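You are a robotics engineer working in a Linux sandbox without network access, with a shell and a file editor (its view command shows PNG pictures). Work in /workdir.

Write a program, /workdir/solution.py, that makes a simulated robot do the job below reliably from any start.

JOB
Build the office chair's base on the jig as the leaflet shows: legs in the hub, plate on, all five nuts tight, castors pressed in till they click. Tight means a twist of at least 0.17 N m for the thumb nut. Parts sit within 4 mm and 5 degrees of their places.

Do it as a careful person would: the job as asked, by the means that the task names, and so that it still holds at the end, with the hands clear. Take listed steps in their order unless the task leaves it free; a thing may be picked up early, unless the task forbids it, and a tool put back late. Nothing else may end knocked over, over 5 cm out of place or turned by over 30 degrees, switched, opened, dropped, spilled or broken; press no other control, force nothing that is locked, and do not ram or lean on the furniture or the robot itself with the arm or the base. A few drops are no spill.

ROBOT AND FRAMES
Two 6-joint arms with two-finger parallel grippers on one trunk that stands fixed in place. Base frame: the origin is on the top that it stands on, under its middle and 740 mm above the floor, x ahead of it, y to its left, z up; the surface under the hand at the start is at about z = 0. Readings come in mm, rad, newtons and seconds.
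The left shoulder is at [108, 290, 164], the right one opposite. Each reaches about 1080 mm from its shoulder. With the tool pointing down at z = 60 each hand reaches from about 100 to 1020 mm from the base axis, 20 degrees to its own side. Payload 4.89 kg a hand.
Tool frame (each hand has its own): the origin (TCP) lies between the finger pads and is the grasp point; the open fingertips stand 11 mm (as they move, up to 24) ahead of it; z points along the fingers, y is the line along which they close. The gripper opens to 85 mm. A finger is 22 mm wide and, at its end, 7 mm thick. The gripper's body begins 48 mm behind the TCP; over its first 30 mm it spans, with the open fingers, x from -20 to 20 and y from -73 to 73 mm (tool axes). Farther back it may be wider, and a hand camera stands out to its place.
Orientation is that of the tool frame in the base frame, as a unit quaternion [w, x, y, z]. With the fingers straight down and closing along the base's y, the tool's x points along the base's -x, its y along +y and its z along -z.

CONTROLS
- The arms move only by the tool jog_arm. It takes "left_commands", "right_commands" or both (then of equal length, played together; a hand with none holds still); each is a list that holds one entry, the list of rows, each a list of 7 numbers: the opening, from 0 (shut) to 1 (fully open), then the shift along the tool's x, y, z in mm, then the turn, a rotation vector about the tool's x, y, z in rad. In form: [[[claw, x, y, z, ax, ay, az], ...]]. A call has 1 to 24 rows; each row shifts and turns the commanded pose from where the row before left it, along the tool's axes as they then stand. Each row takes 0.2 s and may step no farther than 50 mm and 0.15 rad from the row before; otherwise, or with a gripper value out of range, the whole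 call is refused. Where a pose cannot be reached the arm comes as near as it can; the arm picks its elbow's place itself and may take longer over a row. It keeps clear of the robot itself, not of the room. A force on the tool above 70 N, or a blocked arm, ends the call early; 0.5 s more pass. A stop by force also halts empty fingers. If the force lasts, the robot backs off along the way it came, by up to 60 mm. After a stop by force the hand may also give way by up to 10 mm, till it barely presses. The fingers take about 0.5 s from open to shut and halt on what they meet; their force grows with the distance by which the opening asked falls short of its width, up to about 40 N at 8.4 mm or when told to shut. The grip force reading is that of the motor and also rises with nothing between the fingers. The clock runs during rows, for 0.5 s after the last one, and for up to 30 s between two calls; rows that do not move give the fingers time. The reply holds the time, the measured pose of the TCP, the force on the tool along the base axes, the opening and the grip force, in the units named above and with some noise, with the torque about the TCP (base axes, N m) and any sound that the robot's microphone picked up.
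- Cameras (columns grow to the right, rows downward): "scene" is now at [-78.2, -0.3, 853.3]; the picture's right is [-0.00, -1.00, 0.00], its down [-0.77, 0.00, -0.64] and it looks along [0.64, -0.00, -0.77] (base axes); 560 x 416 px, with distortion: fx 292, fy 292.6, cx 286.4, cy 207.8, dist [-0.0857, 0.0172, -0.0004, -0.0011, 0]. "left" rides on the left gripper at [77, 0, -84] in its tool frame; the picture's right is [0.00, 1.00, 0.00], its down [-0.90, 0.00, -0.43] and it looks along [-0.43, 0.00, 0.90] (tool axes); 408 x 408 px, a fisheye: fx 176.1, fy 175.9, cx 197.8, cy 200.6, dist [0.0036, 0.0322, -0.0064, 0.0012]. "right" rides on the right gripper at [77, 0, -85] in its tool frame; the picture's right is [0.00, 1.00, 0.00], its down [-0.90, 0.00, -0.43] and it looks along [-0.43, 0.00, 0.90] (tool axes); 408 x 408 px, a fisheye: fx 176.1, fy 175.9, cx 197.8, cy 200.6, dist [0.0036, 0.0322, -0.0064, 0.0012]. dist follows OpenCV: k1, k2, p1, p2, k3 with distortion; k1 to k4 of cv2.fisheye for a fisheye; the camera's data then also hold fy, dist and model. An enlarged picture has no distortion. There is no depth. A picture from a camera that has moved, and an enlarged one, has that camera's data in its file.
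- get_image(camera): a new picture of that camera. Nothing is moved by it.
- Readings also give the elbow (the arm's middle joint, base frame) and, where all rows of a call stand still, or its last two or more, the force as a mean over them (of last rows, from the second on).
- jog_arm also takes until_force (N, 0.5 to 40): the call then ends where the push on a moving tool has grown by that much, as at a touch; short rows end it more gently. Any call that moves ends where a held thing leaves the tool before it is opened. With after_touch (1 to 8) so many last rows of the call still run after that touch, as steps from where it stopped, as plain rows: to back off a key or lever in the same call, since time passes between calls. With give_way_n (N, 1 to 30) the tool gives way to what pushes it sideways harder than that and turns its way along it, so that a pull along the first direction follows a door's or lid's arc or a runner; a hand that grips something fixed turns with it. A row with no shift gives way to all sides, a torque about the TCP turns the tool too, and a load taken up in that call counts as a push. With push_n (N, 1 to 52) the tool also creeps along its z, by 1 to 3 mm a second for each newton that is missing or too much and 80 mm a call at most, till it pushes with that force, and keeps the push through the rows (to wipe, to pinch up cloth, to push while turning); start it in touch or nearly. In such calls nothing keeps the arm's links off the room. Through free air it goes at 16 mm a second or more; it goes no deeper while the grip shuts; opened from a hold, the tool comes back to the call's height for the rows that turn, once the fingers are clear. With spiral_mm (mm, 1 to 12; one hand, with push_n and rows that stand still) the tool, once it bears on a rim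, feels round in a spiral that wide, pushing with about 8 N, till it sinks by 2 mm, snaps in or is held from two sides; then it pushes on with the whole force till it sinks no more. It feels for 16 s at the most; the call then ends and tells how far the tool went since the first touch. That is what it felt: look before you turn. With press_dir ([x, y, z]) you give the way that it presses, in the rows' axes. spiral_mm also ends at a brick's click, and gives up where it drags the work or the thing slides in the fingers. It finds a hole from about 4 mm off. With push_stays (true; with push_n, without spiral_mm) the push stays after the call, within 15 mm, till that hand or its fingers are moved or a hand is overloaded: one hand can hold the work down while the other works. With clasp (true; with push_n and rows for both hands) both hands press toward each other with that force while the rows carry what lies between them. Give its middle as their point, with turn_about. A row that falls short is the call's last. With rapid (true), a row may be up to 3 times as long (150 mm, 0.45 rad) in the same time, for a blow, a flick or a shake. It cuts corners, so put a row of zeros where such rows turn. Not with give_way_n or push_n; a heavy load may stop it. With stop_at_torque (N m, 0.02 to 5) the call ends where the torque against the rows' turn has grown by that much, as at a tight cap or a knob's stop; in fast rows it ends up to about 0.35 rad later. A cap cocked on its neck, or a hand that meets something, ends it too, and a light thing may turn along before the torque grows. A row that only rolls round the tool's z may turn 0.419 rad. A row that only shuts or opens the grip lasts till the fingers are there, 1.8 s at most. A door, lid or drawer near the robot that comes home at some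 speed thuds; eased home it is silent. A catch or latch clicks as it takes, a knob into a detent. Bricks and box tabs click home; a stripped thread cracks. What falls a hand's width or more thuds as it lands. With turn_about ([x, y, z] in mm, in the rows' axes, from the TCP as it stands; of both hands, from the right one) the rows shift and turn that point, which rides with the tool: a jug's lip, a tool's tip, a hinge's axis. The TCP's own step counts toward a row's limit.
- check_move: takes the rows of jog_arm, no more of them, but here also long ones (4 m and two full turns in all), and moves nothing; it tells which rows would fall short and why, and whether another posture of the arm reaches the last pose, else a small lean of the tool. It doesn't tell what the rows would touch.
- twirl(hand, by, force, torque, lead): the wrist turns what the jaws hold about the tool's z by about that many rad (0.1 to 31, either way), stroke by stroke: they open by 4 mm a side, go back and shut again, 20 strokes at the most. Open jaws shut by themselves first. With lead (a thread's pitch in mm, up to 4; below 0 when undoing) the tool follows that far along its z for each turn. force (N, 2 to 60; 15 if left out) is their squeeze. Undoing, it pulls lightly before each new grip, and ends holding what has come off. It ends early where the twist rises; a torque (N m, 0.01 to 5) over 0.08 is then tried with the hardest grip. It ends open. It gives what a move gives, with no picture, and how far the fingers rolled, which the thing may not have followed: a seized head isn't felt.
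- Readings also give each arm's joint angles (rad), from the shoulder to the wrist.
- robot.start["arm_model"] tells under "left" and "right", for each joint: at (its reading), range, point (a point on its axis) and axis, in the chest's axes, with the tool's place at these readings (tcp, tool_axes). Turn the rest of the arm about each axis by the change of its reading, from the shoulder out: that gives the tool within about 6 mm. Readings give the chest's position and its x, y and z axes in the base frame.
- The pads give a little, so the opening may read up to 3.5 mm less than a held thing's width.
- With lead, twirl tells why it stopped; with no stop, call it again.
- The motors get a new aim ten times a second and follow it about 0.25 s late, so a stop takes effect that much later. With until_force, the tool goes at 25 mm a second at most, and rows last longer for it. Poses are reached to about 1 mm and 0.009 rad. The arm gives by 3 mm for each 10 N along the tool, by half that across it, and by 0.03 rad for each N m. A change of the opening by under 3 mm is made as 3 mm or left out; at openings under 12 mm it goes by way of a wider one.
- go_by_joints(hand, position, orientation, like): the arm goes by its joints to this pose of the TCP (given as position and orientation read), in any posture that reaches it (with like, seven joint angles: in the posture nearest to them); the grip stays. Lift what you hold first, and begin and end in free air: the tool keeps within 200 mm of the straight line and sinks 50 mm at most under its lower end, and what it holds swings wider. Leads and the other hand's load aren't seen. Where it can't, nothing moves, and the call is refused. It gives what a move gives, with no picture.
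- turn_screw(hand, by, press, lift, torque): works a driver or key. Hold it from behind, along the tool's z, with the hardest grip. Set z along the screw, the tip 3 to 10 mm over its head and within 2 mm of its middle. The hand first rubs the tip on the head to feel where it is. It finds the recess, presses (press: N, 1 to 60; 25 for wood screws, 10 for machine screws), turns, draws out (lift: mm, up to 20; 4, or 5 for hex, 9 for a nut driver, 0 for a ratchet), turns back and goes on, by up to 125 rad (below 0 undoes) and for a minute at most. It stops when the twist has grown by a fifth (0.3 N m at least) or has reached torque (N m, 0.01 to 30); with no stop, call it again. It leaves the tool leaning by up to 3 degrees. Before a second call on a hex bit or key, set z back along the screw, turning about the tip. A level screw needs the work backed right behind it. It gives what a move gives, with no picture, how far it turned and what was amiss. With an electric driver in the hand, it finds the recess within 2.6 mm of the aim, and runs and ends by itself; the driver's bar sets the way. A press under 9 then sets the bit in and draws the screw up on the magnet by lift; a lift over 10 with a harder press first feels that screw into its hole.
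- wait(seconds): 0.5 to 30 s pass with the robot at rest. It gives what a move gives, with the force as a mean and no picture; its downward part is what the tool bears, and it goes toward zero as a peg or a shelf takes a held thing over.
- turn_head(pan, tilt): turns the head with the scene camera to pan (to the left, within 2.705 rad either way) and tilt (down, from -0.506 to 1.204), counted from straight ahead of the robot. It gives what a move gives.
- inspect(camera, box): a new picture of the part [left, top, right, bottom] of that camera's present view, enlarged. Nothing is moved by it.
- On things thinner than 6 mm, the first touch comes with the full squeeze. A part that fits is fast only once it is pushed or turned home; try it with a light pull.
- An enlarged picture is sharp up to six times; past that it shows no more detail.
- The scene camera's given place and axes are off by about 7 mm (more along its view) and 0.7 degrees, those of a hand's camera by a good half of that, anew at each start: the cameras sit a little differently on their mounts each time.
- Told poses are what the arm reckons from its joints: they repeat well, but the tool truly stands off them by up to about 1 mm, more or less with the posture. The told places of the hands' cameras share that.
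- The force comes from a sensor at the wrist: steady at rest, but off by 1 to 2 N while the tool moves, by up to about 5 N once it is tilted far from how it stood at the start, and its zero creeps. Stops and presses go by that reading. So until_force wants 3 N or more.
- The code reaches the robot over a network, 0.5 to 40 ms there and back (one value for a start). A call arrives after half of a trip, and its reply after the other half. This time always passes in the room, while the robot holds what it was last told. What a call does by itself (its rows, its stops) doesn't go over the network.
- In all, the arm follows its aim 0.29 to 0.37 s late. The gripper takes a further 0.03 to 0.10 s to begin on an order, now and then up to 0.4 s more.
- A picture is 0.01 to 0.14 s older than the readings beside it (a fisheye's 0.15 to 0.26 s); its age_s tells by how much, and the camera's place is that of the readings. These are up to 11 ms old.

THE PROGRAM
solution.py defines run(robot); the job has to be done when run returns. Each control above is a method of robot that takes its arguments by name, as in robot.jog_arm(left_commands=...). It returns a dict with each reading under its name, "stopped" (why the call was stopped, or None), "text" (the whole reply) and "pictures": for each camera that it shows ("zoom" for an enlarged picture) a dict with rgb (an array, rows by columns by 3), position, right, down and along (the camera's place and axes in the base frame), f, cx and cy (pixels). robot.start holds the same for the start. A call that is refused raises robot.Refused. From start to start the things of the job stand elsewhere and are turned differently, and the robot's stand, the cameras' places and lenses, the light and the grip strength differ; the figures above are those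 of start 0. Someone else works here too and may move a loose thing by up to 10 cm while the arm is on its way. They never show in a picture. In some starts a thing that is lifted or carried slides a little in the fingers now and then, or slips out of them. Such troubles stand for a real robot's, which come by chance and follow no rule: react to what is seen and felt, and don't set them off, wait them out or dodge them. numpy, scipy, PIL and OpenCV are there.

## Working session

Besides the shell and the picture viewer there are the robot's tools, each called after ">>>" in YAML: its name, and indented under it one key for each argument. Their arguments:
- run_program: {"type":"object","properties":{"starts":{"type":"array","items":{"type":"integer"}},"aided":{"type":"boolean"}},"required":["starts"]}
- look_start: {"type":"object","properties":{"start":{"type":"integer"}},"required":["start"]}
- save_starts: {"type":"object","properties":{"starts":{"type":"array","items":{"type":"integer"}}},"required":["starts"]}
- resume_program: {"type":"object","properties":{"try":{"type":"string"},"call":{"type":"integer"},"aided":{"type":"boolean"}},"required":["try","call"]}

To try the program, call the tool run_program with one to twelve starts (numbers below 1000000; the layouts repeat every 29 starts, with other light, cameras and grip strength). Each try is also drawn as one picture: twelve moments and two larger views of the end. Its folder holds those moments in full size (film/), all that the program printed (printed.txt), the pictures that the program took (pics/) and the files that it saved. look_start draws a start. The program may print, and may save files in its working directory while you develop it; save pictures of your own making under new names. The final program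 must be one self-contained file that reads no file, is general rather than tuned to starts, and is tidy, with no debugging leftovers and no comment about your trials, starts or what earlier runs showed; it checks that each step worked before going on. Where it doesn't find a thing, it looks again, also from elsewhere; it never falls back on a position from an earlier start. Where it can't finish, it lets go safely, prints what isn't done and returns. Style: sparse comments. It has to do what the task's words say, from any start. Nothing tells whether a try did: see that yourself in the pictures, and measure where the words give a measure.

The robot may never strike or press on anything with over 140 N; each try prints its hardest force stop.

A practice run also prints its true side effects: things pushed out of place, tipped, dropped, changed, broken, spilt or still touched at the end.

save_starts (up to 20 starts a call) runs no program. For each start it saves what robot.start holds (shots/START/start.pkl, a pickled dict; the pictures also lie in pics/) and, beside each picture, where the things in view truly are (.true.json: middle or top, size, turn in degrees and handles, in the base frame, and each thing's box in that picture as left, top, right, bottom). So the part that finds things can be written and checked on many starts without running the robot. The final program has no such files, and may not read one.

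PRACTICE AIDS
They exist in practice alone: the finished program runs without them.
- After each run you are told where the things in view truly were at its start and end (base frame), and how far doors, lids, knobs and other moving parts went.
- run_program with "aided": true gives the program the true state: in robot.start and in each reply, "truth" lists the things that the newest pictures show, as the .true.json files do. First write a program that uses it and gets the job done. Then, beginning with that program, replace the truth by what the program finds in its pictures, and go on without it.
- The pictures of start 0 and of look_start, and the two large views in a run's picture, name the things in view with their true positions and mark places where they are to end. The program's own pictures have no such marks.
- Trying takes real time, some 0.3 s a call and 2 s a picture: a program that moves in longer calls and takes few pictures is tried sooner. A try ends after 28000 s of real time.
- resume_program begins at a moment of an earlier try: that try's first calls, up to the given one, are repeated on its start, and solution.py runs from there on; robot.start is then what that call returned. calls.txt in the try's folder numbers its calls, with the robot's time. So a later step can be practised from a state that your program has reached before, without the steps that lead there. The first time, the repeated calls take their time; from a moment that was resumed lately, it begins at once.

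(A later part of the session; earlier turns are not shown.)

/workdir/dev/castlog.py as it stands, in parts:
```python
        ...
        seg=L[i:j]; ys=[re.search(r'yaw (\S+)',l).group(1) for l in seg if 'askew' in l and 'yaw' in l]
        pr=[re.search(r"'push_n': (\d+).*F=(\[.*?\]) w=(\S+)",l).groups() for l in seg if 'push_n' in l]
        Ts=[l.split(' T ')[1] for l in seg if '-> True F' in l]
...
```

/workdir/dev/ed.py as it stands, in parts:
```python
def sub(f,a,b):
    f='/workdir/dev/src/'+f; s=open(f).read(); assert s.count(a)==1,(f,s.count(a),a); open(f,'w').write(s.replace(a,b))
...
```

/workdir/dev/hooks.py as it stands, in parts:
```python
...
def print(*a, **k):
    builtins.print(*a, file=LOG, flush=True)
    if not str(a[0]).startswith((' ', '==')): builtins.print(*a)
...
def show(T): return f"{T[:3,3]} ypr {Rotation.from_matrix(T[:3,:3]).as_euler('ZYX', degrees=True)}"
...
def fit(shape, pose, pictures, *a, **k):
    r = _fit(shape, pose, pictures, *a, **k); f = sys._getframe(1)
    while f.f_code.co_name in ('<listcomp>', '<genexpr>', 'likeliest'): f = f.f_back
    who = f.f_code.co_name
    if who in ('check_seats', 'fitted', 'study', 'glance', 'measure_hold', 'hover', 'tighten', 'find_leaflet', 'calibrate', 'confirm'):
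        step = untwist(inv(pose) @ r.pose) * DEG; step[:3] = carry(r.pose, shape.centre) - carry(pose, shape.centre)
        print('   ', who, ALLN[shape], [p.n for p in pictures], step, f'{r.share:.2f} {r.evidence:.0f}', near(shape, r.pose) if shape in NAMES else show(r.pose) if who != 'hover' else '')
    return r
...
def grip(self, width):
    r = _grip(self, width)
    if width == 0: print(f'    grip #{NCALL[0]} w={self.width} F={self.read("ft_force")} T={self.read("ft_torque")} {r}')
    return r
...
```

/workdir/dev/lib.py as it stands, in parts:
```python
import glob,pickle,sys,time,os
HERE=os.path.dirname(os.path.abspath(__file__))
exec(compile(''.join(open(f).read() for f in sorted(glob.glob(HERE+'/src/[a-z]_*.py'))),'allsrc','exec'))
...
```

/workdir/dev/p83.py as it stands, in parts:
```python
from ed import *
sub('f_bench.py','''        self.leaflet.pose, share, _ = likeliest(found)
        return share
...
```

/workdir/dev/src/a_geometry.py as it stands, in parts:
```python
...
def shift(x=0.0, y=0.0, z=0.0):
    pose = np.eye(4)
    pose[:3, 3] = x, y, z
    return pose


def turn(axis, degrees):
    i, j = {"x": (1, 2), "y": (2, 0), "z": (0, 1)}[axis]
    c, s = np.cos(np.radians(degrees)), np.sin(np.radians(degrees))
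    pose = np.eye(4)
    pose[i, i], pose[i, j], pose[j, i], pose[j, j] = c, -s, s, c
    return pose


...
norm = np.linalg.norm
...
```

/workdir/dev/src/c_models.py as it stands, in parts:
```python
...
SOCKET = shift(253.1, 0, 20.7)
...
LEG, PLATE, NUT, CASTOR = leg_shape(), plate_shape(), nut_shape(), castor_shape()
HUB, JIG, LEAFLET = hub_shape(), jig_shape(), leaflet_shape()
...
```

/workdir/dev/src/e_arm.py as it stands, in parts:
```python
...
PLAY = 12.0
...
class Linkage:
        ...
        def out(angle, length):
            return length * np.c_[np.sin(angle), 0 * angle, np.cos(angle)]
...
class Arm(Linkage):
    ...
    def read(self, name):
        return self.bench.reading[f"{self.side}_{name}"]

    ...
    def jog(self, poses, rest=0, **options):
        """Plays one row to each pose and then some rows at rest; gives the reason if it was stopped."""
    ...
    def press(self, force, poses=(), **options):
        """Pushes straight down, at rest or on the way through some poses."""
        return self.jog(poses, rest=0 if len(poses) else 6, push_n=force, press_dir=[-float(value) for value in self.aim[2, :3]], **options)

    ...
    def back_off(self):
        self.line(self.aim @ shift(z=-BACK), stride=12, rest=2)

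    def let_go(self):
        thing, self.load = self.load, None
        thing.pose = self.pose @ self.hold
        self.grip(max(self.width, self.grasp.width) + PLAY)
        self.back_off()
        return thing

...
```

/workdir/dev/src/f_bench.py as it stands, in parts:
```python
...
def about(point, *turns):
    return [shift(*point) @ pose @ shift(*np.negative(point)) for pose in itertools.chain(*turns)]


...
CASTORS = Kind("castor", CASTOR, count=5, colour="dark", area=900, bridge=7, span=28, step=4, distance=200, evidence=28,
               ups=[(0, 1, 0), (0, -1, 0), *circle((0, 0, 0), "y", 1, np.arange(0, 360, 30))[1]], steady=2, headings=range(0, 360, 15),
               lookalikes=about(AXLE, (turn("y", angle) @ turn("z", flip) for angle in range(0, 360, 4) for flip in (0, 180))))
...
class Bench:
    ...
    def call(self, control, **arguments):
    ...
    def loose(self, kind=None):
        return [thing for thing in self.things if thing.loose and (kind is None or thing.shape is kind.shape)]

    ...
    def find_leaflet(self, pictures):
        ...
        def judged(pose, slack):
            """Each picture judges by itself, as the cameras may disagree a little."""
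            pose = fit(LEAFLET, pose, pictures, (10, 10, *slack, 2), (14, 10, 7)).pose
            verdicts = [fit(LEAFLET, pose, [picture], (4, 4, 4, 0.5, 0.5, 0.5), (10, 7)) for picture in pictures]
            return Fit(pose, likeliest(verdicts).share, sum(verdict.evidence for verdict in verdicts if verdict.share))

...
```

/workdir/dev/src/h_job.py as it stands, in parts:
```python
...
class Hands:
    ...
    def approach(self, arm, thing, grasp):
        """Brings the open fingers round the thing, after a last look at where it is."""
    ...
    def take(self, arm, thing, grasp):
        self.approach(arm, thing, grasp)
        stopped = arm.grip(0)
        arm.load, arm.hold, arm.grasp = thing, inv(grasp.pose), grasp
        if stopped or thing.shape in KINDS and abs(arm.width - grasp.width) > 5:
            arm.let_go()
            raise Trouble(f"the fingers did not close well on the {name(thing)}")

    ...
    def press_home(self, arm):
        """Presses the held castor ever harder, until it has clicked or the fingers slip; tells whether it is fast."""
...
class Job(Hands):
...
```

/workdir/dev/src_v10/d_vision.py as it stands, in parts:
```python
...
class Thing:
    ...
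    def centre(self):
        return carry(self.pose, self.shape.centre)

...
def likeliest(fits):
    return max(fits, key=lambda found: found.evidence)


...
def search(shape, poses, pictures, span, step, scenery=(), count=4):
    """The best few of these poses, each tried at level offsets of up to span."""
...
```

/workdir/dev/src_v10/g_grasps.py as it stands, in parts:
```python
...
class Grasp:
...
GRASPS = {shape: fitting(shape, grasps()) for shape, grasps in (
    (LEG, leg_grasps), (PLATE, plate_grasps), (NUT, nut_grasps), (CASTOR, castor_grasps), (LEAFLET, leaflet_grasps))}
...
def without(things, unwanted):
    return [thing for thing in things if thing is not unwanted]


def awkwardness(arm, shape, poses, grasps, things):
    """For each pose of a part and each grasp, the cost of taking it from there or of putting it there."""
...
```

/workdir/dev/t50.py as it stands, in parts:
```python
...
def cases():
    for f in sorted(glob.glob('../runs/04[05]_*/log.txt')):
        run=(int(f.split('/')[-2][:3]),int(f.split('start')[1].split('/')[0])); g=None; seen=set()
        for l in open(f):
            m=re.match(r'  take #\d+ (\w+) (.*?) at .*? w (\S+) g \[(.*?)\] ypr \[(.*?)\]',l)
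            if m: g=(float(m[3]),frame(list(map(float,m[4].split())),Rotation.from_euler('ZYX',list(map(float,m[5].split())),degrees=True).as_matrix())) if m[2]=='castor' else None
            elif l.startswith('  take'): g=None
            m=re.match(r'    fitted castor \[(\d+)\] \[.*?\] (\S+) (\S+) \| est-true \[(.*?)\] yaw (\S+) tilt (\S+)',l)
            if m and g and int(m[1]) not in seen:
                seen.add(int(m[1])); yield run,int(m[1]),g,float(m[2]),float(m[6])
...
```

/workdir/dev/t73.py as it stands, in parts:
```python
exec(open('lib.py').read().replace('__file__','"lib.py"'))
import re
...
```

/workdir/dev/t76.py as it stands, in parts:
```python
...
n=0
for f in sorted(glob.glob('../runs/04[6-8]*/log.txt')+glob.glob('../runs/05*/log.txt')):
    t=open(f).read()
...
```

>>> run_program:
  starts: [48,119,116,118,76,50]
  aided: true

```text
start 48: the program ran to its end; ended at 2214 s after 706 calls; force stops 0; side effects: none; picture: runs/053_start48/film.png
truly, at the start (base frame, mm): base leg middle [840.0, -306.0, 17.0], turned 90.0 degrees; base leg middle [760.0, -306.0, 17.0], turned 90.0 degrees; base leg middle [680.0, -306.0, 17.0], turned 90.0 degrees; base leg middle [600.0, -306.0, 17.0], turned 90.0 degrees; base leg middle [520.0, -306.0, 17.0], turned 90.0 degrees; clamp plate middle [872.0, 642.0, 9.0], turned 86.0 degrees; twin-wheel castor middle [945.0, 444.0, 24.0], turned 123.0 degrees; thumb nut middle [826.0, 337.0, 11.0], turned 28.0 degrees; twin-wheel castor middle [935.0, 320.0, 24.0], turned -43.0 degrees; thumb nut middle [575.0, 604.0, 11.0], turned 150.0 degrees; twin-wheel castor middle [665.0, 497.0, 24.0], turned -92.0 degrees; thumb nut middle [612.0, 682.0, 11.0], turned 120.0 degrees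; twin-wheel castor middle [476.0, 331.0, 24.0], turned 131.0 degrees; thumb nut middle [547.0, 511.0, 11.0], turned -38.0 degrees; twin-wheel castor middle [410.0, 433.0, 24.0], turned 48.0 degrees; thumb nut middle [576.0, 333.0, 11.0], turned -103.0 degrees
truly, at the end (base frame, mm): base leg middle [869.0, 96.0, 51.0], turned 1.0 degrees; base leg middle [590.0, 5.0, 51.0], turned -144.0 degrees; base leg middle [763.0, -51.0, 51.0], turned -72.0 degrees; base leg middle [590.0, 187.0, 51.0], turned 144.0 degrees; base leg middle [762.0, 243.0, 51.0], turned 72.0 degrees; clamp plate middle [715.0, 96.0, 71.0], turned 18.0 degrees; twin-wheel castor middle [495.0, 257.0, 102.0], turned 144.0 degrees; thumb nut middle [761.0, 129.0, 76.0], turned -5.0 degrees; twin-wheel castor middle [798.0, 355.0, 102.0], turned 72.0 degrees; thumb nut middle [697.0, 149.0, 76.0], turned 57.0 degrees; twin-wheel castor middle [987.0, 98.0, 102.0], turned 1.0 degrees; thumb nut middle [697.0, 41.0, 76.0], turned 22.0 degrees; twin-wheel castor middle [494.0, -64.0, 102.0], turned -144.0 degrees; thumb nut middle [658.0, 95.0, 76.0], turned 59.0 degrees; twin-wheel castor middle [800.0, -164.0, 102.0], turned -72.0 degrees; thumb nut middle [761.0, 61.0, 76.0], turned 134.0 degrees
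thumb nut 1: the thumb nut is no longer where it was
The base is built.

start 119: the program ran to its end; ended at 2249 s after 686 calls; force stops 0; side effects: none; picture: runs/053_start119/film.png
truly, at the start (base frame, mm): base leg middle [790.0, -356.0, 17.0], turned 90.0 degrees; base leg middle [710.0, -356.0, 17.0], turned 90.0 degrees; base leg middle [630.0, -356.0, 17.0], turned 90.0 degrees; base leg middle [550.0, -356.0, 17.0], turned 90.0 degrees; base leg middle [470.0, -356.0, 17.0], turned 90.0 degrees; clamp plate middle [795.0, 551.0, 9.0], turned 67.0 degrees; twin-wheel castor middle [558.0, 283.0, 24.0], turned 108.0 degrees; thumb nut middle [353.0, 467.0, 11.0], turned -148.0 degrees; twin-wheel castor middle [472.0, 461.0, 24.0], turned 115.0 degrees; thumb nut middle [361.0, 327.0, 11.0], turned -77.0 degrees; twin-wheel castor middle [676.0, 319.0, 24.0], turned 0.0 degrees; thumb nut middle [600.0, 631.0, 11.0], turned -106.0 degrees; twin-wheel castor middle [591.0, 520.0, 24.0], turned -86.0 degrees; thumb nut middle [930.0, 224.0, 11.0], turned -148.0 degrees; twin-wheel castor middle [558.0, 420.0, 24.0], turned -133.0 degrees; thumb nut middle [440.0, 572.0, 11.0], turned -11.0 degrees
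truly, at the end (base frame, mm): base leg middle [541.0, 136.0, 51.0], turned 144.0 degrees; base leg middle [712.0, -102.0, 51.0], turned -72.0 degrees; base leg middle [540.0, -45.0, 51.0], turned -144.0 degrees; base leg middle [713.0, 191.0, 51.0], turned 72.0 degrees; base leg middle [819.0, 44.0, 51.0], turned 0.0 degrees; clamp plate middle [665.0, 46.0, 71.0], turned 18.0 degrees; twin-wheel castor middle [937.0, 43.0, 102.0], turned -1.0 degrees; thumb nut middle [711.0, 11.0, 76.0], turned -154.0 degrees; twin-wheel castor middle [749.0, 304.0, 102.0], turned 72.0 degrees; thumb nut middle [711.0, 78.0, 76.0], turned 5.0 degrees; twin-wheel castor middle [445.0, 205.0, 102.0], turned 144.0 degrees; thumb nut middle [647.0, 99.0, 76.0], turned -173.0 degrees; twin-wheel castor middle [749.0, -214.0, 102.0], turned -72.0 degrees; thumb nut middle [647.0, -9.0, 76.0], turned 141.0 degrees; twin-wheel castor middle [444.0, -114.0, 102.0], turned -144.0 degrees; thumb nut middle [608.0, 45.0, 76.0], turned -177.0 degrees
leg 4: the leg does not lie in its seat
castor 2: the castor has rolled between the fingers
The base is built.

start 116: the program ran to its end; ended at 2225 s after 691 calls; force stops 0; side effects: none; picture: runs/053_start116/film.png
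truly, at the start (base frame, mm): base leg middle [790.0, -306.0, 17.0], turned 90.0 degrees; base leg middle [710.0, -306.0, 17.0], turned 90.0 degrees; base leg middle [630.0, -306.0, 17.0], turned 90.0 degrees; base leg middle [550.0, -306.0, 17.0], turned 90.0 degrees; base leg middle [470.0, -306.0, 17.0], turned 90.0 degrees; clamp plate middle [833.0, 612.0, 9.0], turned 4.0 degrees; twin-wheel castor middle [876.0, 476.0, 24.0], turned -68.0 degrees; thumb nut middle [632.0, 356.0, 11.0], turned -167.0 degrees; twin-wheel castor middle [308.0, 387.0, 24.0], turned -107.0 degrees; thumb nut middle [466.0, 577.0, 11.0], turned -141.0 degrees; twin-wheel castor middle [802.0, 313.0, 24.0], turned 127.0 degrees; thumb nut middle [502.0, 526.0, 11.0], turned -102.0 degrees; twin-wheel castor middle [681.0, 544.0, 24.0], turned -8.0 degrees; thumb nut middle [691.0, 346.0, 11.0], turned 41.0 degrees; twin-wheel castor middle [557.0, 368.0, 24.0], turned -153.0 degrees; thumb nut middle [446.0, 341.0, 11.0], turned -142.0 degrees
truly, at the end (base frame, mm): base leg middle [541.0, 186.0, 51.0], turned 144.0 degrees; base leg middle [713.0, -51.0, 51.0], turned -72.0 degrees; base leg middle [819.0, 93.0, 51.0], turned -1.0 degrees; base leg middle [712.0, 242.0, 51.0], turned 72.0 degrees; base leg middle [540.0, 5.0, 51.0], turned -144.0 degrees; clamp plate middle [664.0, 95.0, 70.0], turned -54.0 degrees; twin-wheel castor middle [750.0, -163.0, 102.0], turned -71.0 degrees; thumb nut middle [647.0, 149.0, 75.0], turned 70.0 degrees; twin-wheel castor middle [446.0, 256.0, 102.0], turned 144.0 degrees; thumb nut middle [608.0, 95.0, 75.0], turned 86.0 degrees; twin-wheel castor middle [748.0, 354.0, 102.0], turned 72.0 degrees; thumb nut middle [711.0, 62.0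, 75.0], turned 147.0 degrees; twin-wheel castor middle [937.0, 92.0, 102.0], turned -1.0 degrees; thumb nut middle [647.0, 41.0, 75.0], turned -21.0 degrees; twin-wheel castor middle [444.0, -64.0, 102.0], turned -144.0 degrees; thumb nut middle [711.0, 129.0, 75.0], turned -44.0 degrees
leg 4: the right hand has lost its load
castor 5: the castor has rolled between the fingers
The base is built.

start 118: the program ran to its end; ended at 2233 s after 753 calls; force stops 0; side effects: none; picture: runs/053_start118/film.png
truly, at the start (base frame, mm): base leg middle [740.0, -356.0, 17.0], turned 90.0 degrees; base leg middle [660.0, -356.0, 17.0], turned 90.0 degrees; base leg middle [580.0, -356.0, 17.0], turned 90.0 degrees; base leg middle [500.0, -356.0, 17.0], turned 90.0 degrees; base leg middle [420.0, -356.0, 17.0], turned 90.0 degrees; clamp plate middle [752.0, 520.0, 9.0], turned -90.0 degrees; twin-wheel castor middle [829.0, 226.0, 24.0], turned 91.0 degrees; thumb nut middle [358.0, 335.0, 11.0], turned 17.0 degrees; twin-wheel castor middle [455.0, 252.0, 24.0], turned -99.0 degrees; thumb nut middle [604.0, 460.0, 11.0], turned -121.0 degrees; twin-wheel castor middle [589.0, 282.0, 24.0], turned -135.0 degrees; thumb nut middle [591.0, 538.0, 11.0], turned 74.0 degrees; twin-wheel castor middle [591.0, 634.0, 24.0], turned 2.0 degrees; thumb nut middle [365.0, 260.0, 11.0], turned -81.0 degrees; twin-wheel castor middle [461.0, 495.0, 24.0], turned -125.0 degrees; thumb nut middle [417.0, 313.0, 11.0], turned -89.0 degrees
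truly, at the end (base frame, mm): base leg middle [662.0, -102.0, 51.0], turned -72.0 degrees; base leg middle [662.0, 192.0, 51.0], turned 72.0 degrees; base leg middle [489.0, -45.0, 51.0], turned -145.0 degrees; base leg middle [769.0, 44.0, 51.0], turned 0.0 degrees; base leg middle [490.0, 135.0, 51.0], turned 144.0 degrees; clamp plate middle [615.0, 44.0, 71.0], turned -126.0 degrees; twin-wheel castor middle [393.0, -113.0, 102.0], turned -144.0 degrees; thumb nut middle [558.0, 45.0, 76.0], turned 133.0 degrees; twin-wheel castor middle [394.0, 204.0, 102.0], turned 144.0 degrees; thumb nut middle [597.0, 99.0, 76.0], turned -58.0 degrees; twin-wheel castor middle [699.0, -214.0, 102.0], turned -72.0 degrees; thumb nut middle [661.0, 79.0, 76.0], turned 141.0 degrees; twin-wheel castor middle [887.0, 43.0, 102.0], turned 0.0 degrees; thumb nut middle [597.0, -9.0, 75.0], turned -144.0 degrees; twin-wheel castor middle [698.0, 305.0, 102.0], turned 72.0 degrees; thumb nut middle [661.0, 11.0, 76.0], turned -119.0 degrees
castor 2: the castor has rolled between the fingers
The base is built.

start 76: the program ran to its end; ended at 2256 s after 705 calls; force stops 0; side effects: none; picture: runs/053_start76/film.png
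truly, at the start (base frame, mm): base leg middle [740.0, -506.0, 17.0], turned 90.0 degrees; base leg middle [660.0, -506.0, 17.0], turned 90.0 degrees; base leg middle [580.0, -506.0, 17.0], turned 90.0 degrees; base leg middle [500.0, -506.0, 17.0], turned 90.0 degrees; base leg middle [420.0, -506.0, 17.0], turned 90.0 degrees; clamp plate middle [773.0, 411.0, 9.0], turned -146.0 degrees; twin-wheel castor middle [816.0, 223.0, 24.0], turned -159.0 degrees; thumb nut middle [563.0, 314.0, 11.0], turned -148.0 degrees; twin-wheel castor middle [491.0, 129.0, 24.0], turned 118.0 degrees; thumb nut middle [584.0, 380.0, 11.0], turned 166.0 degrees; twin-wheel castor middle [796.0, 54.0, 24.0], turned 136.0 degrees; thumb nut middle [373.0, 137.0, 11.0], turned -119.0 degrees; twin-wheel castor middle [736.0, 146.0, 24.0], turned -149.0 degrees; thumb nut middle [239.0, 246.0, 11.0], turned -47.0 degrees; twin-wheel castor middle [383.0, -90.0, 24.0], turned -91.0 degrees; thumb nut middle [483.0, 356.0, 11.0], turned 103.0 degrees
truly, at the end (base frame, mm): base leg middle [770.0, -106.0, 51.0], turned 0.0 degrees; base leg middle [491.0, -14.0, 51.0], turned 144.0 degrees; base leg middle [490.0, -195.0, 51.0], turned -144.0 degrees; base leg middle [663.0, 42.0, 51.0], turned 72.0 degrees; base leg middle [663.0, -251.0, 51.0], turned -72.0 degrees; clamp plate middle [615.0, -105.0, 71.0], turned 162.0 degrees; twin-wheel castor middle [888.0, -108.0, 102.0], turned -4.0 degrees; thumb nut middle [661.0, -139.0, 76.0], turned 59.0 degrees; twin-wheel castor middle [700.0, 154.0, 102.0], turned 72.0 degrees; thumb nut middle [558.0, -105.0, 76.0], turned -31.0 degrees; twin-wheel castor middle [395.0, -265.0, 102.0], turned -144.0 degrees; thumb nut middle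 [597.0, -51.0, 76.0], turned 72.0 degrees; twin-wheel castor middle [700.0, -364.0, 102.0], turned -72.0 degrees; thumb nut middle [597.0, -159.0, 76.0], turned 132.0 degrees; twin-wheel castor middle [396.0, 56.0, 102.0], turned 144.0 degrees; thumb nut middle [661.0, -72.0, 76.0], turned 164.0 degrees
leg 1: the right hand has lost its load
castor 1: the left hand has lost its load
The base is built.

start 50: the program ran to its end; ended at 2258 s after 751 calls; force stops 0; side effects: none; picture: runs/053_start50/film.png
truly, at the start (base frame, mm): base leg middle [740.0, -456.0, 17.0], turned 90.0 degrees; base leg middle [660.0, -456.0, 17.0], turned 90.0 degrees; base leg middle [580.0, -456.0, 17.0], turned 90.0 degrees; base leg middle [500.0, -456.0, 17.0], turned 90.0 degrees; base leg middle [420.0, -456.0, 17.0], turned 90.0 degrees; clamp plate middle [802.0, 471.0, 9.0], turned -76.0 degrees; twin-wheel castor middle [445.0, 226.0, 24.0], turned 28.0 degrees; thumb nut middle [838.0, 181.0, 11.0], turned -74.0 degrees; twin-wheel castor middle [630.0, 211.0, 24.0], turned 121.0 degrees; thumb nut middle [650.0, 356.0, 11.0], turned -60.0 degrees; twin-wheel castor middle [636.0, 514.0, 24.0], turned 57.0 degrees; thumb nut middle [832.0, 237.0, 11.0], turned -160.0 degrees; twin-wheel castor middle [742.0, 191.0, 24.0], turned 48.0 degrees; thumb nut middle [676.0, 434.0, 11.0], turned 42.0 degrees; twin-wheel castor middle [535.0, 201.0, 24.0], turned -167.0 degrees; thumb nut middle [527.0, 427.0, 11.0], turned 49.0 degrees
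truly, at the end (base frame, mm): base leg middle [662.0, 92.0, 51.0], turned 72.0 degrees; base leg middle [490.0, 35.0, 51.0], turned 144.0 degrees; base leg middle [769.0, -55.0, 51.0], turned 0.0 degrees; base leg middle [662.0, -202.0, 51.0], turned -72.0 degrees; base leg middle [490.0, -145.0, 51.0], turned -145.0 degrees; clamp plate middle [615.0, -56.0, 71.0], turned -126.0 degrees; twin-wheel castor middle [393.0, -213.0, 102.0], turned -144.0 degrees; thumb nut middle [597.0, -109.0, 76.0], turned -144.0 degrees; twin-wheel castor middle [394.0, 104.0, 102.0], turned 144.0 degrees; thumb nut middle [661.0, -22.0, 76.0], turned -33.0 degrees; twin-wheel castor middle [887.0, -54.0, 102.0], turned 0.0 degrees; thumb nut middle [597.0, -1.0, 76.0], turned -17.0 degrees; twin-wheel castor middle [699.0, -314.0, 102.0], turned -72.0 degrees; thumb nut middle [558.0, -55.0, 76.0], turned 117.0 degrees; twin-wheel castor middle [698.0, 204.0, 102.0], turned 72.0 degrees; thumb nut middle [661.0, -89.0, 76.0], turned 157.0 degrees
clamp plate: the left hand has lost its load
thumb nut 4: the left hand has lost its load
castor 5: the left arm was stopped: stopped in row 24 (left hand): the held thing left the tool; the commanded pose is now the measured one
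The base is built.
```

```bash
cd /workdir/dev && cat > t79.py <<'EOF'
import glob,re,sys,numpy as np
for f in sorted(glob.glob(f'../runs/{sys.argv[1]}*/log.txt')):
    t=open(f).read()
    if '== castor' not in t: continue
    t=t[t.index('== castor'):]; out=[]
    for m in re.finditer(r"  insert #(\d+) \n(.*?)(?=\n  (?!tap)[a-z]|\n==|\Z)",t,re.S):
        b=m[2]; s=''
        for tp in re.finditer(r"  tap #.*?(?:-> tapped|\Z)",b,re.S): s+=f"t{tp[0].count('TOUCH')}"
        inj=re.findall(r"injected \[(.*?)\]",b)
        r=f"({np.linalg.norm(np.array(inj[0].split(),float)):.1f})" if inj else ''
        d=re.search(r"-> depth \[(.*?)\]",b)
        out.append(f"#{m[1]}{r}{s}{'S'*b.count('spiral_mm')}{'' if d else ' FAIL'}{' CLICK' if re.search('click|snap',b) else ''}")
    print(f[8:21],' '.join(out))
EOF
python3 t79.py 053; grep -h "leant on" ../runs/053*/log.txt | cut -c1-250 | head; grep -h -- "-> leaflet" ../runs/053*/log.txt
```

```text
053_start116/ #422(1.8)t5 #480(1.3)t3 #539(1.2)t0 #573(0.5)t0 #637(0.6)t0
053_start118/ #385(1.2)t17t11S #510 FAIL #533(2.1)t11 #617(1.1)t0 #664(1.1)t3 #718(1.3)t0
053_start119/ #426(1.7)t1 #487(0.6)t0 #536(1.8)t4 #581(0.5)t0 #628(1.5)t1
053_start48/l #437(1.8)t4 #483(1.3)t0 #534(1.2)t0 #602(0.5)t0 #668(0.6)t0
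053_start50/l #480(1.2)t4 #526(2.2)t0 #576(2.1)t13 #664(1.1)t0 #696 FAIL #712(1.1)t0
053_start76/l #465(1.2)t0 #498(2.2)t3 #530(2.1)t0 #564(1.1)t0 #598(1.1)t0 #650(1.3)t1
   -> leaflet True [0, 0, 0] [385.   55.9   0.1] ypr [-5.7 -0.1  0. ]
   -> leaflet True [3, 6] [397.4  61.9  -0.2] ypr [-4.4  0.1 -0. ]
   -> leaflet True [46, 49] [395.2  66.3   0.2] ypr [-4.4 -0.1 -0. ]
   -> leaflet True [407, 410] [392.9 -14.5   0. ] ypr [-4.3  0.  -0. ]
   -> leaflet True [687, 690] [391.8  67.5   0.2] ypr [-4.5 -0.1 -0. ]
   -> leaflet True [0, 0, 0] [393.2  -1.5  -0.2] ypr [-0.6  0.2 -0.2]
   -> leaflet True [3, 6] [386.9   1.9  -0.3] ypr [-0.5  0.2  0.1]
   -> leaflet True [49, 52] [391.2   3.8   2.7] ypr [-0.5  0.1 -0.1]
   -> leaflet True [0, 0, 0] [387.4  68.3  -0.3] ypr [15.6  0.1  0. ]
   -> leaflet True [3, 6] [389.2  70.3  -0.1] ypr [16.1  0.1 -0. ]
   -> leaflet True [45, 48] [384.   71.   -0.2] ypr [15.7  0.1  0. ]
   -> leaflet True [412, 416] [380.9  30.   -0. ] ypr [15.5  0.  -0. ]
   -> leaflet True [682, 685] [380.1  72.1  -0.1] ypr [15.8  0.1  0. ]
   -> leaflet True [0, 0, 0] [492.9  61.5   7. ] ypr [-3.1 -4.6  0.8]
   -> leaflet True [3, 6] [492.   64.2  10.3] ypr [-2.8 -2.9 -0. ]
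   -> leaflet True [45, 49] [495.2  62.7  14.2] ypr [-2.7 -3.3  0.1]
   -> leaflet True [0, 0, 0] [344.3  32.1  -0.2] ypr [ 1.7  0.1 -0.1]
   -> leaflet True [3, 6] [349.6  29.3  -0.1] ypr [ 0.2  0.1 -0.1]
   -> leaflet True [46, 49] [350.   36.6   0.1] ypr [ 1.4 -0.  -0. ]
   -> leaflet True [414, 418] [348.2  -2.5   0.2] ypr [ 2.  -0.1  0. ]
   -> leaflet True [466, 469] [348.2 -43.5   0.2] ypr [ 1.4 -0.1  0. ]
   -> leaflet True [746, 750] [346.4  35.8   0.1] ypr [ 1.3 -0.  -0. ]
   -> leaflet True [0, 0, 0] [ 345.3 -111.7    0.1] ypr [-0.  -0.  -0.1]
   -> leaflet True [3, 6] [ 342.1 -111.6    0.3] ypr [-0.2 -0.1  0.1]
   -> leaflet True [48, 51] [ 341.8 -105.4    0.3] ypr [-0.1 -0.1 -0. ]
   -> leaflet True [155, 159] [340.  -25.9   0.3] ypr [-0.2 -0.1  0. ]
   -> leaflet True [700, 704] [ 339.8 -106.7    0.3] ypr [-0.1 -0.1  0. ]
```

```bash
cd /workdir/dev && awk '/== castor 1/,/== castor 2/' ../runs/053_start118/log.txt | cut -c1-215 | grep -v "TOUCH" | head -50; awk '/== castor 1/,/== castor 2/' ../runs/053_start118/log.txt | grep TOUCH | sed 's/.*p=//; s/w=.*//' | head -32
```

```text
== castor 1 call 375 t=1429.4 real 1271 missing [0, 0, 0, 0]
    study castor [378, 380] [ 0.2 -1.9  0.8  0.1  0.1  0.2] 0.70 103 | est-true [ 1.6 -0.4  0.7] yaw 2.0 tilt 90
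    recognise castor [378, 380] -> [569.8 652.1  24.7] ypr [ 1.9 -0.2 90.2] 0.81 150 | est-true [-0.6 -0.3  0.7] yaw 2.0 tilt 90 4.2s
  take #380 left castor at [590.4 633.7  24.7] cost 6.5 w 57 g [20.  7. 33.] ypr [ -90.  -60. -180.] to seat [868.5  44.   82.7] ypr [-0.1  0.   0. ]
    glance castor [382] [-0.   0.2  0.4 -0.2 -0.1 -0.1] 0.92 109 | est-true [-0.6 -0.   1.2] yaw 2.0 tilt 90
    grip #384 w=57.3 F=[-1.7, -0.9, -1.0] T=[0.2, -0.15, -0.1] None
   -> width 57.3
  swivel #384 
   -> False F [-1.7, -0.9, -1.0] T [0.2, -0.15, -0.1]
  insert #385 
    fitted castor [388] [-0.6 -1.1  1.2 -1.9 -1.4 -0.4] 0.82 64 | est-true [-1.7  1.1  1. ] yaw -1.0 tilt 5
    hover leg [388] [ 0.4  1.8 -0.   0.  -0.  -0.4] 0.69 7 | est-true [0.6 0.9 1.8] yaw 0.0 tilt 0
    injected [1.  0.6 0. ]
  tap #389 
   -> tapped #441 p=[891.3, 54.0, 142.1]
    #443 t=1557.8 jog_arm {'push_n': 10, 'spiral_mm': 4} p=[891.4, 53.8, 137.3] F=[1.2, 3.1, 8.3] w=57.3 g=43.8 ['the left tool went since the first touch: [0.3, -0.3, -0.8]']
    fitted castor [444] [ 0.1 -0.   0.3  0.2 -0.8 -0.2] 0.80 69 | est-true [-1.5  1.1  0.6] yaw -2.0 tilt 2
    fitted castor [447] [-0.1  0.1  0.   0.  -0.6 -0. ] 0.82 74 | est-true [-1.1  0.9  1.2] yaw 0.0 tilt 2
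    hover leg [447] [-0.9  0.9  0.  -0.   0.  -0.4] 0.94 15 | est-true [0.4 1.1 1.9] yaw 0.0 tilt 0
    injected [ 0.8 -2.   0. ]
  tap #448 
   -> tapped #483 p=[886.4, 51.8, 129.6]
   -> depth [-3.5  0.2  2.9 -0.5  0.6 -0.6]
    glance castor [487] [ 0.8 -0.5 -0.7  0.3 -1.   0.2] 0.83 86 | est-true [-0.9  0.7  0.7] yaw 0.0 tilt 0
  take #487 left castor at [886.1  43.7 103.7] cost 1.1 w 48.0 g [ 8.1  0.  41.8] ypr [180.  30. 180.] to table [866.1  43.8  84.7] ypr [-0.1  0.   0. ]
    glance castor [490] [ 0.1 -0.4  0.2  0.2 -0.1 -0.2] 0.66 37 | est-true [-0.8  0.4  0.9] yaw 0.0 tilt 0
    grip #492 w=48.0 F=[-0.6, -0.3, 2.1] T=[-0.04, -0.14, 0.05] None
   -> width 48.0
  press_home #492 
    weigh #493 p=[873.5, 43.2, 126.9] F=[-0.5, -0.5, 2.4]
    #494 t=1640.1 jog_arm {'push_n': 16} p=[873.7, 43.1, 126.7] F=[-1.1, 0.1, 16.3] w=48.0 g=45.8 []
    #495 t=1642.0 jog_arm {'push_n': 20} p=[873.9, 43.1, 126.5] F=[-1.8, 0.7, 19.4] w=48.0 g=45.9 []
    #496 t=1644.0 jog_arm {'push_n': 24} p=[873.6, 43.2, 125.5] F=[-2.8, 0.7, 24.9] w=48.0 g=46.2 ['heard: snap']
    #497 t=1645.9 jog_arm {'push_n': 2} p=[873.7, 43.2, 125.6] F=[-1.2, -0.3, 0.4] w=48.0 g=46.0 []
== castor 2 call 499 t=1649.1 real 1468 missing [0, 0, 0, 0]
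[890.5, 53.7, 138.3] F=[-0.9, 1.0, 1.9] 
[892.6, 53.7, 138.3] F=[-0.3, 0.5, 2.2] 
[891.3, 54.4, 138.1] F=[-0.4, 0.5, 2.1] 
[889.4, 55.6, 138.3] F=[-0.2, 0.8, 2.1] 
[889.2, 53.6, 138.3] F=[-0.8, 1.1, 1.7] 
[889.7, 51.3, 138.3] F=[-0.7, 0.9, 1.7] 
[891.4, 51.9, 138.3] F=[-0.3, 0.5, 2.3] 
[894.2, 53.7, 138.5] F=[-1.0, 1.2, 2.4] 
[893.7, 56.2, 138.1] F=[-0.3, 0.9, 2.5] 
[891.5, 57.0, 138.3] F=[-0.2, 0.6, 2.0] 
[889.2, 56.7, 138.1] F=[0.1, 0.8, 2.1] 
[887.5, 55.4, 138.0] F=[-0.2, 0.9, 2.5] 
[887.3, 54.1, 137.9] F=[0.0, 0.7, 1.3] 
[887.5, 50.9, 138.2] F=[-0.7, 1.4, 2.2] 
[889.4, 50.8, 138.3] F=[-0.6, 0.8, 1.6] 
[891.7, 49.7, 138.3] F=[-0.6, 1.1, 2.5] 
[893.0, 51.4, 138.3] F=[-0.6, 0.9, 2.1] 
[891.1, 53.9, 138.2] F=[-1.1, 0.8, 2.9] 
[890.2, 50.0, 136.7] F=[-0.6, 0.3, 2.3] 
[891.3, 49.6, 136.7] F=[-0.6, 1.0, 1.6] 
[890.0, 51.3, 136.5] F=[-0.3, 1.5, 2.6] 
[888.7, 51.5, 136.7] F=[0.3, 1.1, 2.1] 
[887.6, 50.2, 136.8] F=[-0.9, 0.8, 2.1] 
[888.9, 47.9, 136.8] F=[-0.4, 0.6, 3.0] 
[889.9, 48.0, 136.5] F=[-0.3, 0.9, 2.6] 
[893.4, 50.6, 136.5] F=[-0.4, 1.2, 2.2] 
[892.6, 51.3, 136.8] F=[-0.1, 0.4, 2.6] 
[890.4, 53.1, 136.7] F=[-0.7, 0.6, 1.9] 
[888.0, 53.2, 136.5] F=[-0.5, 1.2, 2.3] 
[886.6, 51.9, 117.0] F=[0.2, 1.3, 1.8] 
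```

```bash
cd /workdir/dev && cat > p84.py <<'EOF'
from ed import *
sub('f_bench.py','''            """Each picture judges by itself, as the cameras may disagree a little."""
            pose = fit(LEAFLET, pose, pictures, (10, 10, *slack, 2), (14, 10, 7)).pose
''','''            """Each picture also judges by itself, as the cameras may disagree a little."""
            pose, _, evidence = fit(LEAFLET, pose, pictures, (10, 10, *slack, 2), (14, 10, 7))
''')
sub('f_bench.py','likeliest(verdicts).share, sum(verdict','likeliest(verdicts).share, evidence + sum(verdict')
EOF
PYTHONPATH=. python3 p84.py; awk '/== castor 1/,/== castor 2/' ../runs/053_start76/log.txt | cut -c1-215 | grep -v "TOUCH" | tail -32
```

```text
    check_seats castor [452] [-0.8 -0.1  0.1 -0.  -0.5 -1.1] 0.12 -74 | est-true [  68.8 -142.3   80.4] yaw 136.0 tilt 90
    check_seats castor [452] [ 0.2 -0.1  0.6 -0.7  0.4  1. ] 0.09 -83 | est-true [  58.5 -149.2   80.9] yaw 136.0 tilt 90
    check_seats castor [453] [-1.5 -0.5 -3.8  2.3 -2.9 -2.6] 0.23 -56 | est-true [-88.6  79.1  82.9] yaw 136.0 tilt 90
    check_seats castor [453] [ 1.4  1.  -0.7  2.2 -1.3  1.8] 0.20 -60 | est-true [-102.7   66.8   86. ] yaw 136.0 tilt 90
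    check_seats castor [453] [ 0.8 -1.2 -0.9 -2.9 -1.6 -2.8] 0.18 -62 | est-true [-87.5  93.7  79.8] yaw 136.0 tilt 90
    check_seats castor [453] [ 0.8  0.8 -2.8  3.7 -0.9  2.2] 0.20 -62 | est-true [-106.4   60.5   77.9] yaw 136.0 tilt 90
    recognise castor [454] -> [842.3 254.5  23. ] ypr [-135.3   -4.4   86.2] 0.80 77 | est-true [3.8 3.  1.8] yaw -158.0 tilt 90 4.9s
    study castor [457, 459] [ 0.6  0.2 -1.1  1.4 -0.7 -1.1] 0.58 54 | est-true [4.4 3.2 0.7] yaw -158.0 tilt 90
    recognise castor [457, 459] -> [837.7 241.1  25.3] ypr [-157.6   -0.1   90.2] 0.89 169 | est-true [0.9 0.1 1.3] yaw -158.0 tilt 90 4.2s
  take #459 left castor at [811.9 251.1  25.3] cost 14.6 w 53.5 g [15.2 34.8 43.3] ypr [ 54.5  45.2 134.8] to seat [ 867.9 -104.7   82.7] ypr [0. 0. 0.]
    glance castor [462] [ 0.2  0.4 -0.   0.1  0.2 -0. ] 0.82 68 | est-true [1.1 0.5 1.2] yaw -158.0 tilt 90
    grip #464 w=53.1 F=[1.4, -3.4, 4.7] T=[0.48, 0.16, -0.14] None
   -> width 53.1
  swivel #464 
   -> False F [1.4, -3.4, 4.7] T [0.48, 0.16, -0.14]
  insert #465 
    fitted castor [469] [ 2.7 -1.4  1.1  0.1  0.7  0.9] 0.91 61 | est-true [0.6 0.8 1.2] yaw 0.0 tilt 0
    hover leg [469] [-0.1 -2.7  0.1 -0.   0.  -0. ] 0.89 33 | est-true [-0.5 -1.4  1.9] yaw 0.0 tilt 0
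    injected [1.  0.6 0. ]
  tap #470 
   -> tapped #472 p=[881.3, -70.5, 141.1]
   -> depth [ 0.6 -1.8  3.7 -0.1  0.2 -0.4]
    glance castor [476] [-0.4  0.5 -0.   0.6  0.4  0.1] 0.86 67 | est-true [0.2 0.9 2.3] yaw -1.0 tilt 0
  take #476 left castor at [ 888.2 -106.1  105.3] cost 32.1 w 53.5 g [15.2 34.8 43.3] ypr [ 54.5  45.2 134.8] to table [ 868.2 -106.1   86.3] ypr [0. 0. 0.]
    glance castor [478] [ 0.2 -0.   0.3  0.   0.2 -0.1] 0.93 81 | est-true [0.5 0.9 2.6] yaw -1.0 tilt 0
    grip #480 w=52.8 F=[2.6, -3.0, 5.3] T=[0.36, 0.21, -0.08] None
   -> width 52.8
  press_home #480 
    weigh #481 p=[880.5, -70.4, 129.8] F=[2.5, -3.1, 5.4]
    #482 t=1736.5 jog_arm {'push_n': 16} p=[880.1, -69.6, 127.9] F=[0.2, -2.6, 14.4] w=52.8 g=47.3 ['heard: snap']
    #483 t=1738.4 jog_arm {'push_n': 2} p=[880.0, -70.3, 128.1] F=[-1.8, -3.0, 2.2] w=52.8 g=47.0 []
== castor 2 call 485 t=1742.0 real 1561 missing [0, 0, 0, 0]
```

```bash
cd /workdir/dev && cat > t80.py <<'EOF'
exec(open('lib.py').read().replace('__file__','"lib.py"'))
import re
for f in sorted(glob.glob('../runs/04[4-8]*/log.txt')+glob.glob('../runs/05*/log.txt')):
    t=open(f).read(); L=t.split('\n')
    for i,l in enumerate(L):
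        if l.startswith('  press_home'):
            k=max(j for j in range(i) if L[j].startswith('  take'))
            m=re.search(r"take #(\d+) (\w+) castor at \[(.*?)\] cost (\S+) w (\S+) g \[(.*?)\] ypr \[(.*?)\] to table \[(.*?)\] ypr \[ *(\S+)",L[k])
            if not m or float(m[5])==48: continue
            R=Rotation.from_euler('ZYX',np.array(m[7].split(),float),degrees=True).as_matrix()
            before=re.findall(r"yaw (\S+)",'\n'.join(L[k:i]))
            pos=np.array(m[3].split(),float)
            end=next((j for j in range(i,len(L)) if L[j].startswith('==')),len(L))
            forces=re.findall(r"push_n': (\d+)",'\n'.join(L[i:end]))
            after=None
            for x in L[end:]:
                pass
            print(f[8:20],m[2],pos,'w',m[5],'g',m[6],m[7],'lead %.1f'%(-14*R[1,2]*R[0,1]*R[2,1]),'goal',m[9],'before',before[-1:],'F',forces[-2:-1])
EOF
python3 t80.py; ls ../runs/053_start76 | grep -v "^p0\|^cp_"
```

```text
045_start17/ left [985.   44.9 104.1] w 53.5 g 15.2 34.8 43.3 -125.5  -45.2 -134.8 lead 5.0 goal -0. before ['0.0'] F ['28']
045_start34/ left [935.8 -59.  104.9] w 53.5 g 12.7 29.4 47.6 -106.1  -25.7 -146.3 lead 3.0 goal -0. before ['0.0'] F ['16']
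045_start4/l left [986.9  -5.  104.5] w 53.5 g 12.7 29.4 47.6 -106.1  -25.7 -146.3 lead 3.0 goal 0. before ['0.0'] F ['16']
045_start6/l left [1038.1   -6.   105. ] w 53.5 g  9.7 29.4 45.3 -112.2  -20.7 -130.9 lead 3.5 goal -0. before ['0.0'] F ['16']
045_start7/l left [1035.9   -9.2  104.8] w 53.5 g  9.7 29.4 45.3 -112.2  -20.7 -130.9 lead 3.5 goal 0.2 before ['0.0'] F ['20']
045_start9/l left [987.9  45.9 103.6] w 53.5 g 12.7 29.4 47.6 -106.1  -25.7 -146.3 lead 3.0 goal -0.1 before ['0.0'] F ['16']
046_start30/ left [887.1 -57.4 104.6] w 57 g 20.  7. 33.  -90.  -60. -180. lead 0.0 goal 0.1 before ['0.0'] F ['16']
046_start32/ left [936.7  44.7 104.1] w 57 g 20.  7. 33.  -90.  -60. -180. lead 0.0 goal -0. before ['0.0'] F ['24']
046_start35/ left [1038.    -4.7  104.9] w 53.5 g  9.7 29.4 45.3 -112.2  -20.7 -130.9 lead 3.5 goal -0.1 before ['-3.0'] F ['28']
046_start37/ left [935.3 -53.3 104.8] w 53.5 g 12.7 29.4 47.6  73.9  25.7 146.3 lead 3.0 goal -0. before ['0.0'] F ['24']
046_start43/ left [937.9  46.  104. ] w 57 g 20.  7. 33.  -90.  -60. -180. lead 0.0 goal -0. before ['-1.0'] F ['32']
046_start45/ left [937.2  -5.8 104.1] w 53.5 g 15.2 34.8 43.3 -125.5  -45.2 -134.8 lead 5.0 goal -0.1 before ['0.0'] F ['24']
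046_start66/ left [935.5 -54.8 104.6] w 53.5 g 12.7 29.4 47.6 -106.1  -25.7 -146.3 lead 3.0 goal 0.1 before ['0.0'] F ['20']
046_start7/l left [1038.2   -4.7  104.9] w 53.5 g  9.7 29.4 45.3 -112.2  -20.7 -130.9 lead 3.5 goal 0.1 before ['1.0'] F ['16']
048_start33/ left [986.9  -7.9 103.9] w 53.5 g 12.7 29.4 47.6 -106.1  -25.7 -146.3 lead 3.0 goal 0.1 before ['-7.0'] F ['28']
048_start34/ left [936.6 -56.3 105.2] w 53.5 g 12.7 29.4 47.6 -106.1  -25.7 -146.3 lead 3.0 goal -0.1 before ['0.0'] F ['16']
048_start38/ left [986.8  43.5 105.1] w 53.5 g 12.7 29.4 47.6 -106.1  -25.7 -146.3 lead 3.0 goal 0. before ['0.0'] F ['28']
048_start42/ left [ 887.8 -104.1  104.2] w 53.5 g 12.7 29.4 47.6 -106.1  -25.7 -146.3 lead 3.0 goal -0.2 before ['0.0'] F ['16']
048_start45/ left [936.6  -6.  104.3] w 53.5 g 15.2 34.8 43.3 -125.5  -45.2 -134.8 lead 5.0 goal -0.1 before ['0.0'] F ['24']
050_start18/ left [ 885.4 -104.8  103.9] w 53.5 g 15.2 34.8 43.3 -125.5  -45.2 -134.8 lead 5.0 goal -0.1 before ['0.0'] F ['28']
050_start20/ left [937.9  -5.6 104.3] w 57 g 20.  7. 33.  -90.  -60. -180. lead 0.0 goal -0. before ['0.0'] F ['20']
050_start27/ left [886.7 -58.8 104.6] w 57 g 20.   5.7 34.7  -90.  -45. -180. lead 0.0 goal 0. before ['-1.0'] F ['24']
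050_start50/ left [887.  -53.8 103.8] w 57 g 20.   5.7 34.7  -90.  -45. -180. lead 0.0 goal -0. before ['0.0'] F ['28']
050_start54/ left [1036.7   -4.5  103.9] w 53.5 g  9.7 29.4 45.3 -112.2  -20.7 -130.9 lead 3.5 goal -0.1 before ['0.0'] F ['24']
051_start117 left [887.4 -55.8 104.5] w 57 g 20.  7. 33.  -90.  -60. -180. lead 0.0 goal 0.1 before ['0.0'] F ['28']
051_start121 left [937.6 -55.2 103.9] w 53.5 g 12.7 29.4 47.6 -106.1  -25.7 -146.3 lead 3.0 goal 0.1 before ['0.0'] F ['16']
051_start122 left [1037.6   -3.4  104.7] w 53.5 g  9.7 29.4 45.3 -112.2  -20.7 -130.9 lead 3.5 goal -0.1 before ['0.0'] F ['24']
051_start123 left [1036.7   -3.4  104.5] w 53.5 g  9.7 29.4 45.3 -112.2  -20.7 -130.9 lead 3.5 goal 0.1 before ['0.0'] F ['28']
051_start124 left [937.1 -53.8 104.2] w 53.5 g 12.7 29.4 47.6 -106.1  -25.7 -146.3 lead 3.0 goal -0.2 before ['0.0'] F ['32']
051_start125 left [987.7  47.2 104.8] w 53.5 g 12.7 29.4 47.6 -106.1  -25.7 -146.3 lead 3.0 goal 0. before ['0.0'] F ['16']
053_start119 left [937.   44.7 105.3] w 57 g 20.  7. 33.  -90.  -60. -180. lead 0.0 goal -0.1 before ['0.0'] F ['32']
053_start50/ left [887.  -52.6 103.9] w 57 g 20.   5.7 34.7  -90.  -45. -180. lead 0.0 goal 0. before ['0.0'] F ['32']
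053_start76/ left [ 888.2 -106.1  105.3] w 53.5 g 15.2 34.8 43.3  54.5  45.2 134.8 lead 5.0 goal 0. before ['-1.0'] F ['16']
calls.txt
film
film.png
log.txt
pics
printed.txt
solution.py
```

```bash
cd /workdir/runs && cat 053_start76/printed.txt | head; tail -n 3 053_start76/calls.txt | cut -c1-300; ls 053_start76/pics | tail -4; ls 053_start76/film; ls 053_start76/pics/*.true.json 2>/dev/null | wc -l
```

```text
leg 1: the right hand has lost its load
castor 1: the left hand has lost its load
The base is built.
703 2251.8 s jog_arm
704 2251.8 s get_image
705 2255.6 s jog_arm
762_right.json
762_right.png
766_left.json
766_left.png
00_0s.png
01_58s.png
02_101s.png
03_166s.png
04_291s.png
05_418s.png
06_668s.png
07_1035s.png
08_1293s.png
09_1647s.png
10_1926s.png
11_2256s.png
0
```

```bash
cd /workdir/dev && cat build.py; grep -n "^== " ../runs/053_start76/log.txt | tail -8; awk '/== castor 1/,/== castor 2/' ../runs/053_start76/log.txt | grep -v check_seats | cut -c1-200 | head -14; ls exp*.py | tail -30 | tr '\n' ' '
```

```text
import glob,sys,base64,zlib
src=''.join(open(f).read() for f in sorted(glob.glob('/workdir/dev/src/[a-z]_*.py')))
args=sys.argv[1:]
if args and args[0]!='final':
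    src+=open('/workdir/dev/hooks.py').read()
    cp=[a for a in args if a.endswith('.pkl')]
    src+='\nSTATE = %r\n'%(base64.b64encode(zlib.compress(open(cp[0],'rb').read())) if cp else None)
    for a in args:
        if a.endswith('.py'): src+=open(a).read()
compile(src,'s','exec'); open('/workdir/solution.py','w').write(src); print(len(src.split('\n')),'lines')
285:== thumb nut 4 call 367 t=1256.1 real 1156 missing [0, 0, 0, 0]
315:== thumb nut 5 call 401 t=1444.3 real 1307 missing [0, 0, 0, 0]
345:== castor 1 call 437 t=1635.7 real 1460 missing [0, 0, 0, 0]
391:== castor 2 call 485 t=1742.0 real 1561 missing [0, 0, 0, 0]
437:== castor 3 call 552 t=1891.6 real 1689 missing [0, 0, 0, 0]
466:== castor 4 call 586 t=1963.6 real 1755 missing [0, 0, 0, 0]
505:== castor 5 call 637 t=2091.6 real 1868 missing [0, 0, 0, 0]
542:== tidying up call 689 t=2217.3 real 1983 missing [0, 0, 0, 0]
== castor 1 call 437 t=1635.7 real 1460 missing [0, 0, 0, 0]
    study castor [441, 443] [-1.   0.   0.4  0.1 -0.3 -0.1] 0.84 154 | est-true [0.5 0.2 1.4] yaw -159.0 tilt 90
    recognise castor [441, 443] -> [842.1 212.8  25.4] ypr [-158.7   -0.1   90.1] 0.83 151 | est-true [0.5 0.2 1.4] yaw -159.0 tilt 90 4.7s
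  take #443 left castor at [816.5 223.2  25.4] cost 14.5 w 53.5 g [15.2 34.8 43.3] ypr [-125.5  -45.2 -134.8] to seat [ 867.9 -104.7   82.7] ypr [0. 0. 0.]
    glance castor [446] [ 0.4 -0.2  0.2  0.  -0.  -0.1] 0.94 117 | est-true [0.9 0.  1.7] yaw -159.0 tilt 90
    grip #448 w=53.1 F=[2.1, -3.1, 2.5] T=[0.55, 0.21, -0.13] None
   -> width 53.1
  swivel #448 
   -> False F [2.1, -3.1, 2.5] T [0.55, 0.21, -0.13]
    #449 t=1667.3 jog_arm {'until_force': 14} p=[812.2, 248.1, 91.3] F=[1.9, -3.4, 2.4] w=0.0 g=34.5 ['stopped in row 8 (left hand): the held thing left the tool']
castor 1: the left hand has lost its load
  look_at #449 [812.2 248.1   0. ] 340 0
    recognise castor [454] -> [842.3 254.5  23. ] ypr [-135.3   -4.4   86.2] 0.80 77 | est-true [3.8 3.  1.8] yaw -158.0 tilt 90 4.9s
    study castor [457, 459] [ 0.6  0.2 -1.1  1.4 -0.7 -1.1] 0.58 54 | est-true [4.4 3.2 0.7] yaw -158.0 tilt 90
exp80.py 
```

```bash
cd /workdir/dev && cat > exp81.py <<'EOF'
def run(robot):
    job = Job(robot); b = job.bench; L = b.left
    c = min(b.loose(CASTORS), key=lambda t: norm(t.centre[:2] - (816, 223))); seat = b.hub.pose @ SOCKET @ shift(z=3); c.pose = seat
    for a in b.arms: a.aim = a.pose
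    L.claw = L.width / 85
    def yaw(label):
        b.call('get_image', camera='left')
        t = min((t for t in b.reading['truth'] if 'castor' in t['name']), key=lambda t: norm(t['centre'] - c.centre))
        return f"{label} {t['yaw']:.0f}/{t['tilt']}"
    gs = GRASPS[CASTOR]; costs = awkwardness(L, CASTOR, [seat], gs, without(b.things, c))[0] + [g.cost for g in gs]
    order = [k for k in np.argsort(costs)[:6] if costs[k] < np.inf]
    for k in order: print('grasp', k, round(costs[k], 1), gs[k].width, show(gs[k].pose))
    for k in order[:3]:
        g = gs[k]
        for lead in (0, 5, 0, -5):
            c.pose = seat; out = [yaw('before')]
            job.approach(L, c, Grasp(turn('z', lead) @ g.pose, g.width, g.cost)); L.grip(0); out += [yaw('shut')]
            L.press(8); out += [yaw('8N'), f'click {b.clicked}']; L.press(2)
            L.grip(g.width + PLAY); L.back_off(); out += [yaw('after')]
            print('res', k, 'lead', lead, *out)
    g = gs[order[0]]; c.pose = seat
    job.take(L, c, g); job.press_home(L); print(yaw('clicked'), b.clicked)
    poses = np.array(about(seat[:3, 3], (turn('z', a) for a in (3, 6, 9, 12)))) @ L.aim
    r = L.jog(poses, rest=2, give_way_n=6); print(yaw('turned'), r, L.read('ft_torque'), L.read('ft_force'))
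    L.let_go(); print(yaw('let go'))
EOF
python3 build.py dev ../runs/053_start76/cp_castor1.pkl exp81.py
```

```text
2089 lines
```

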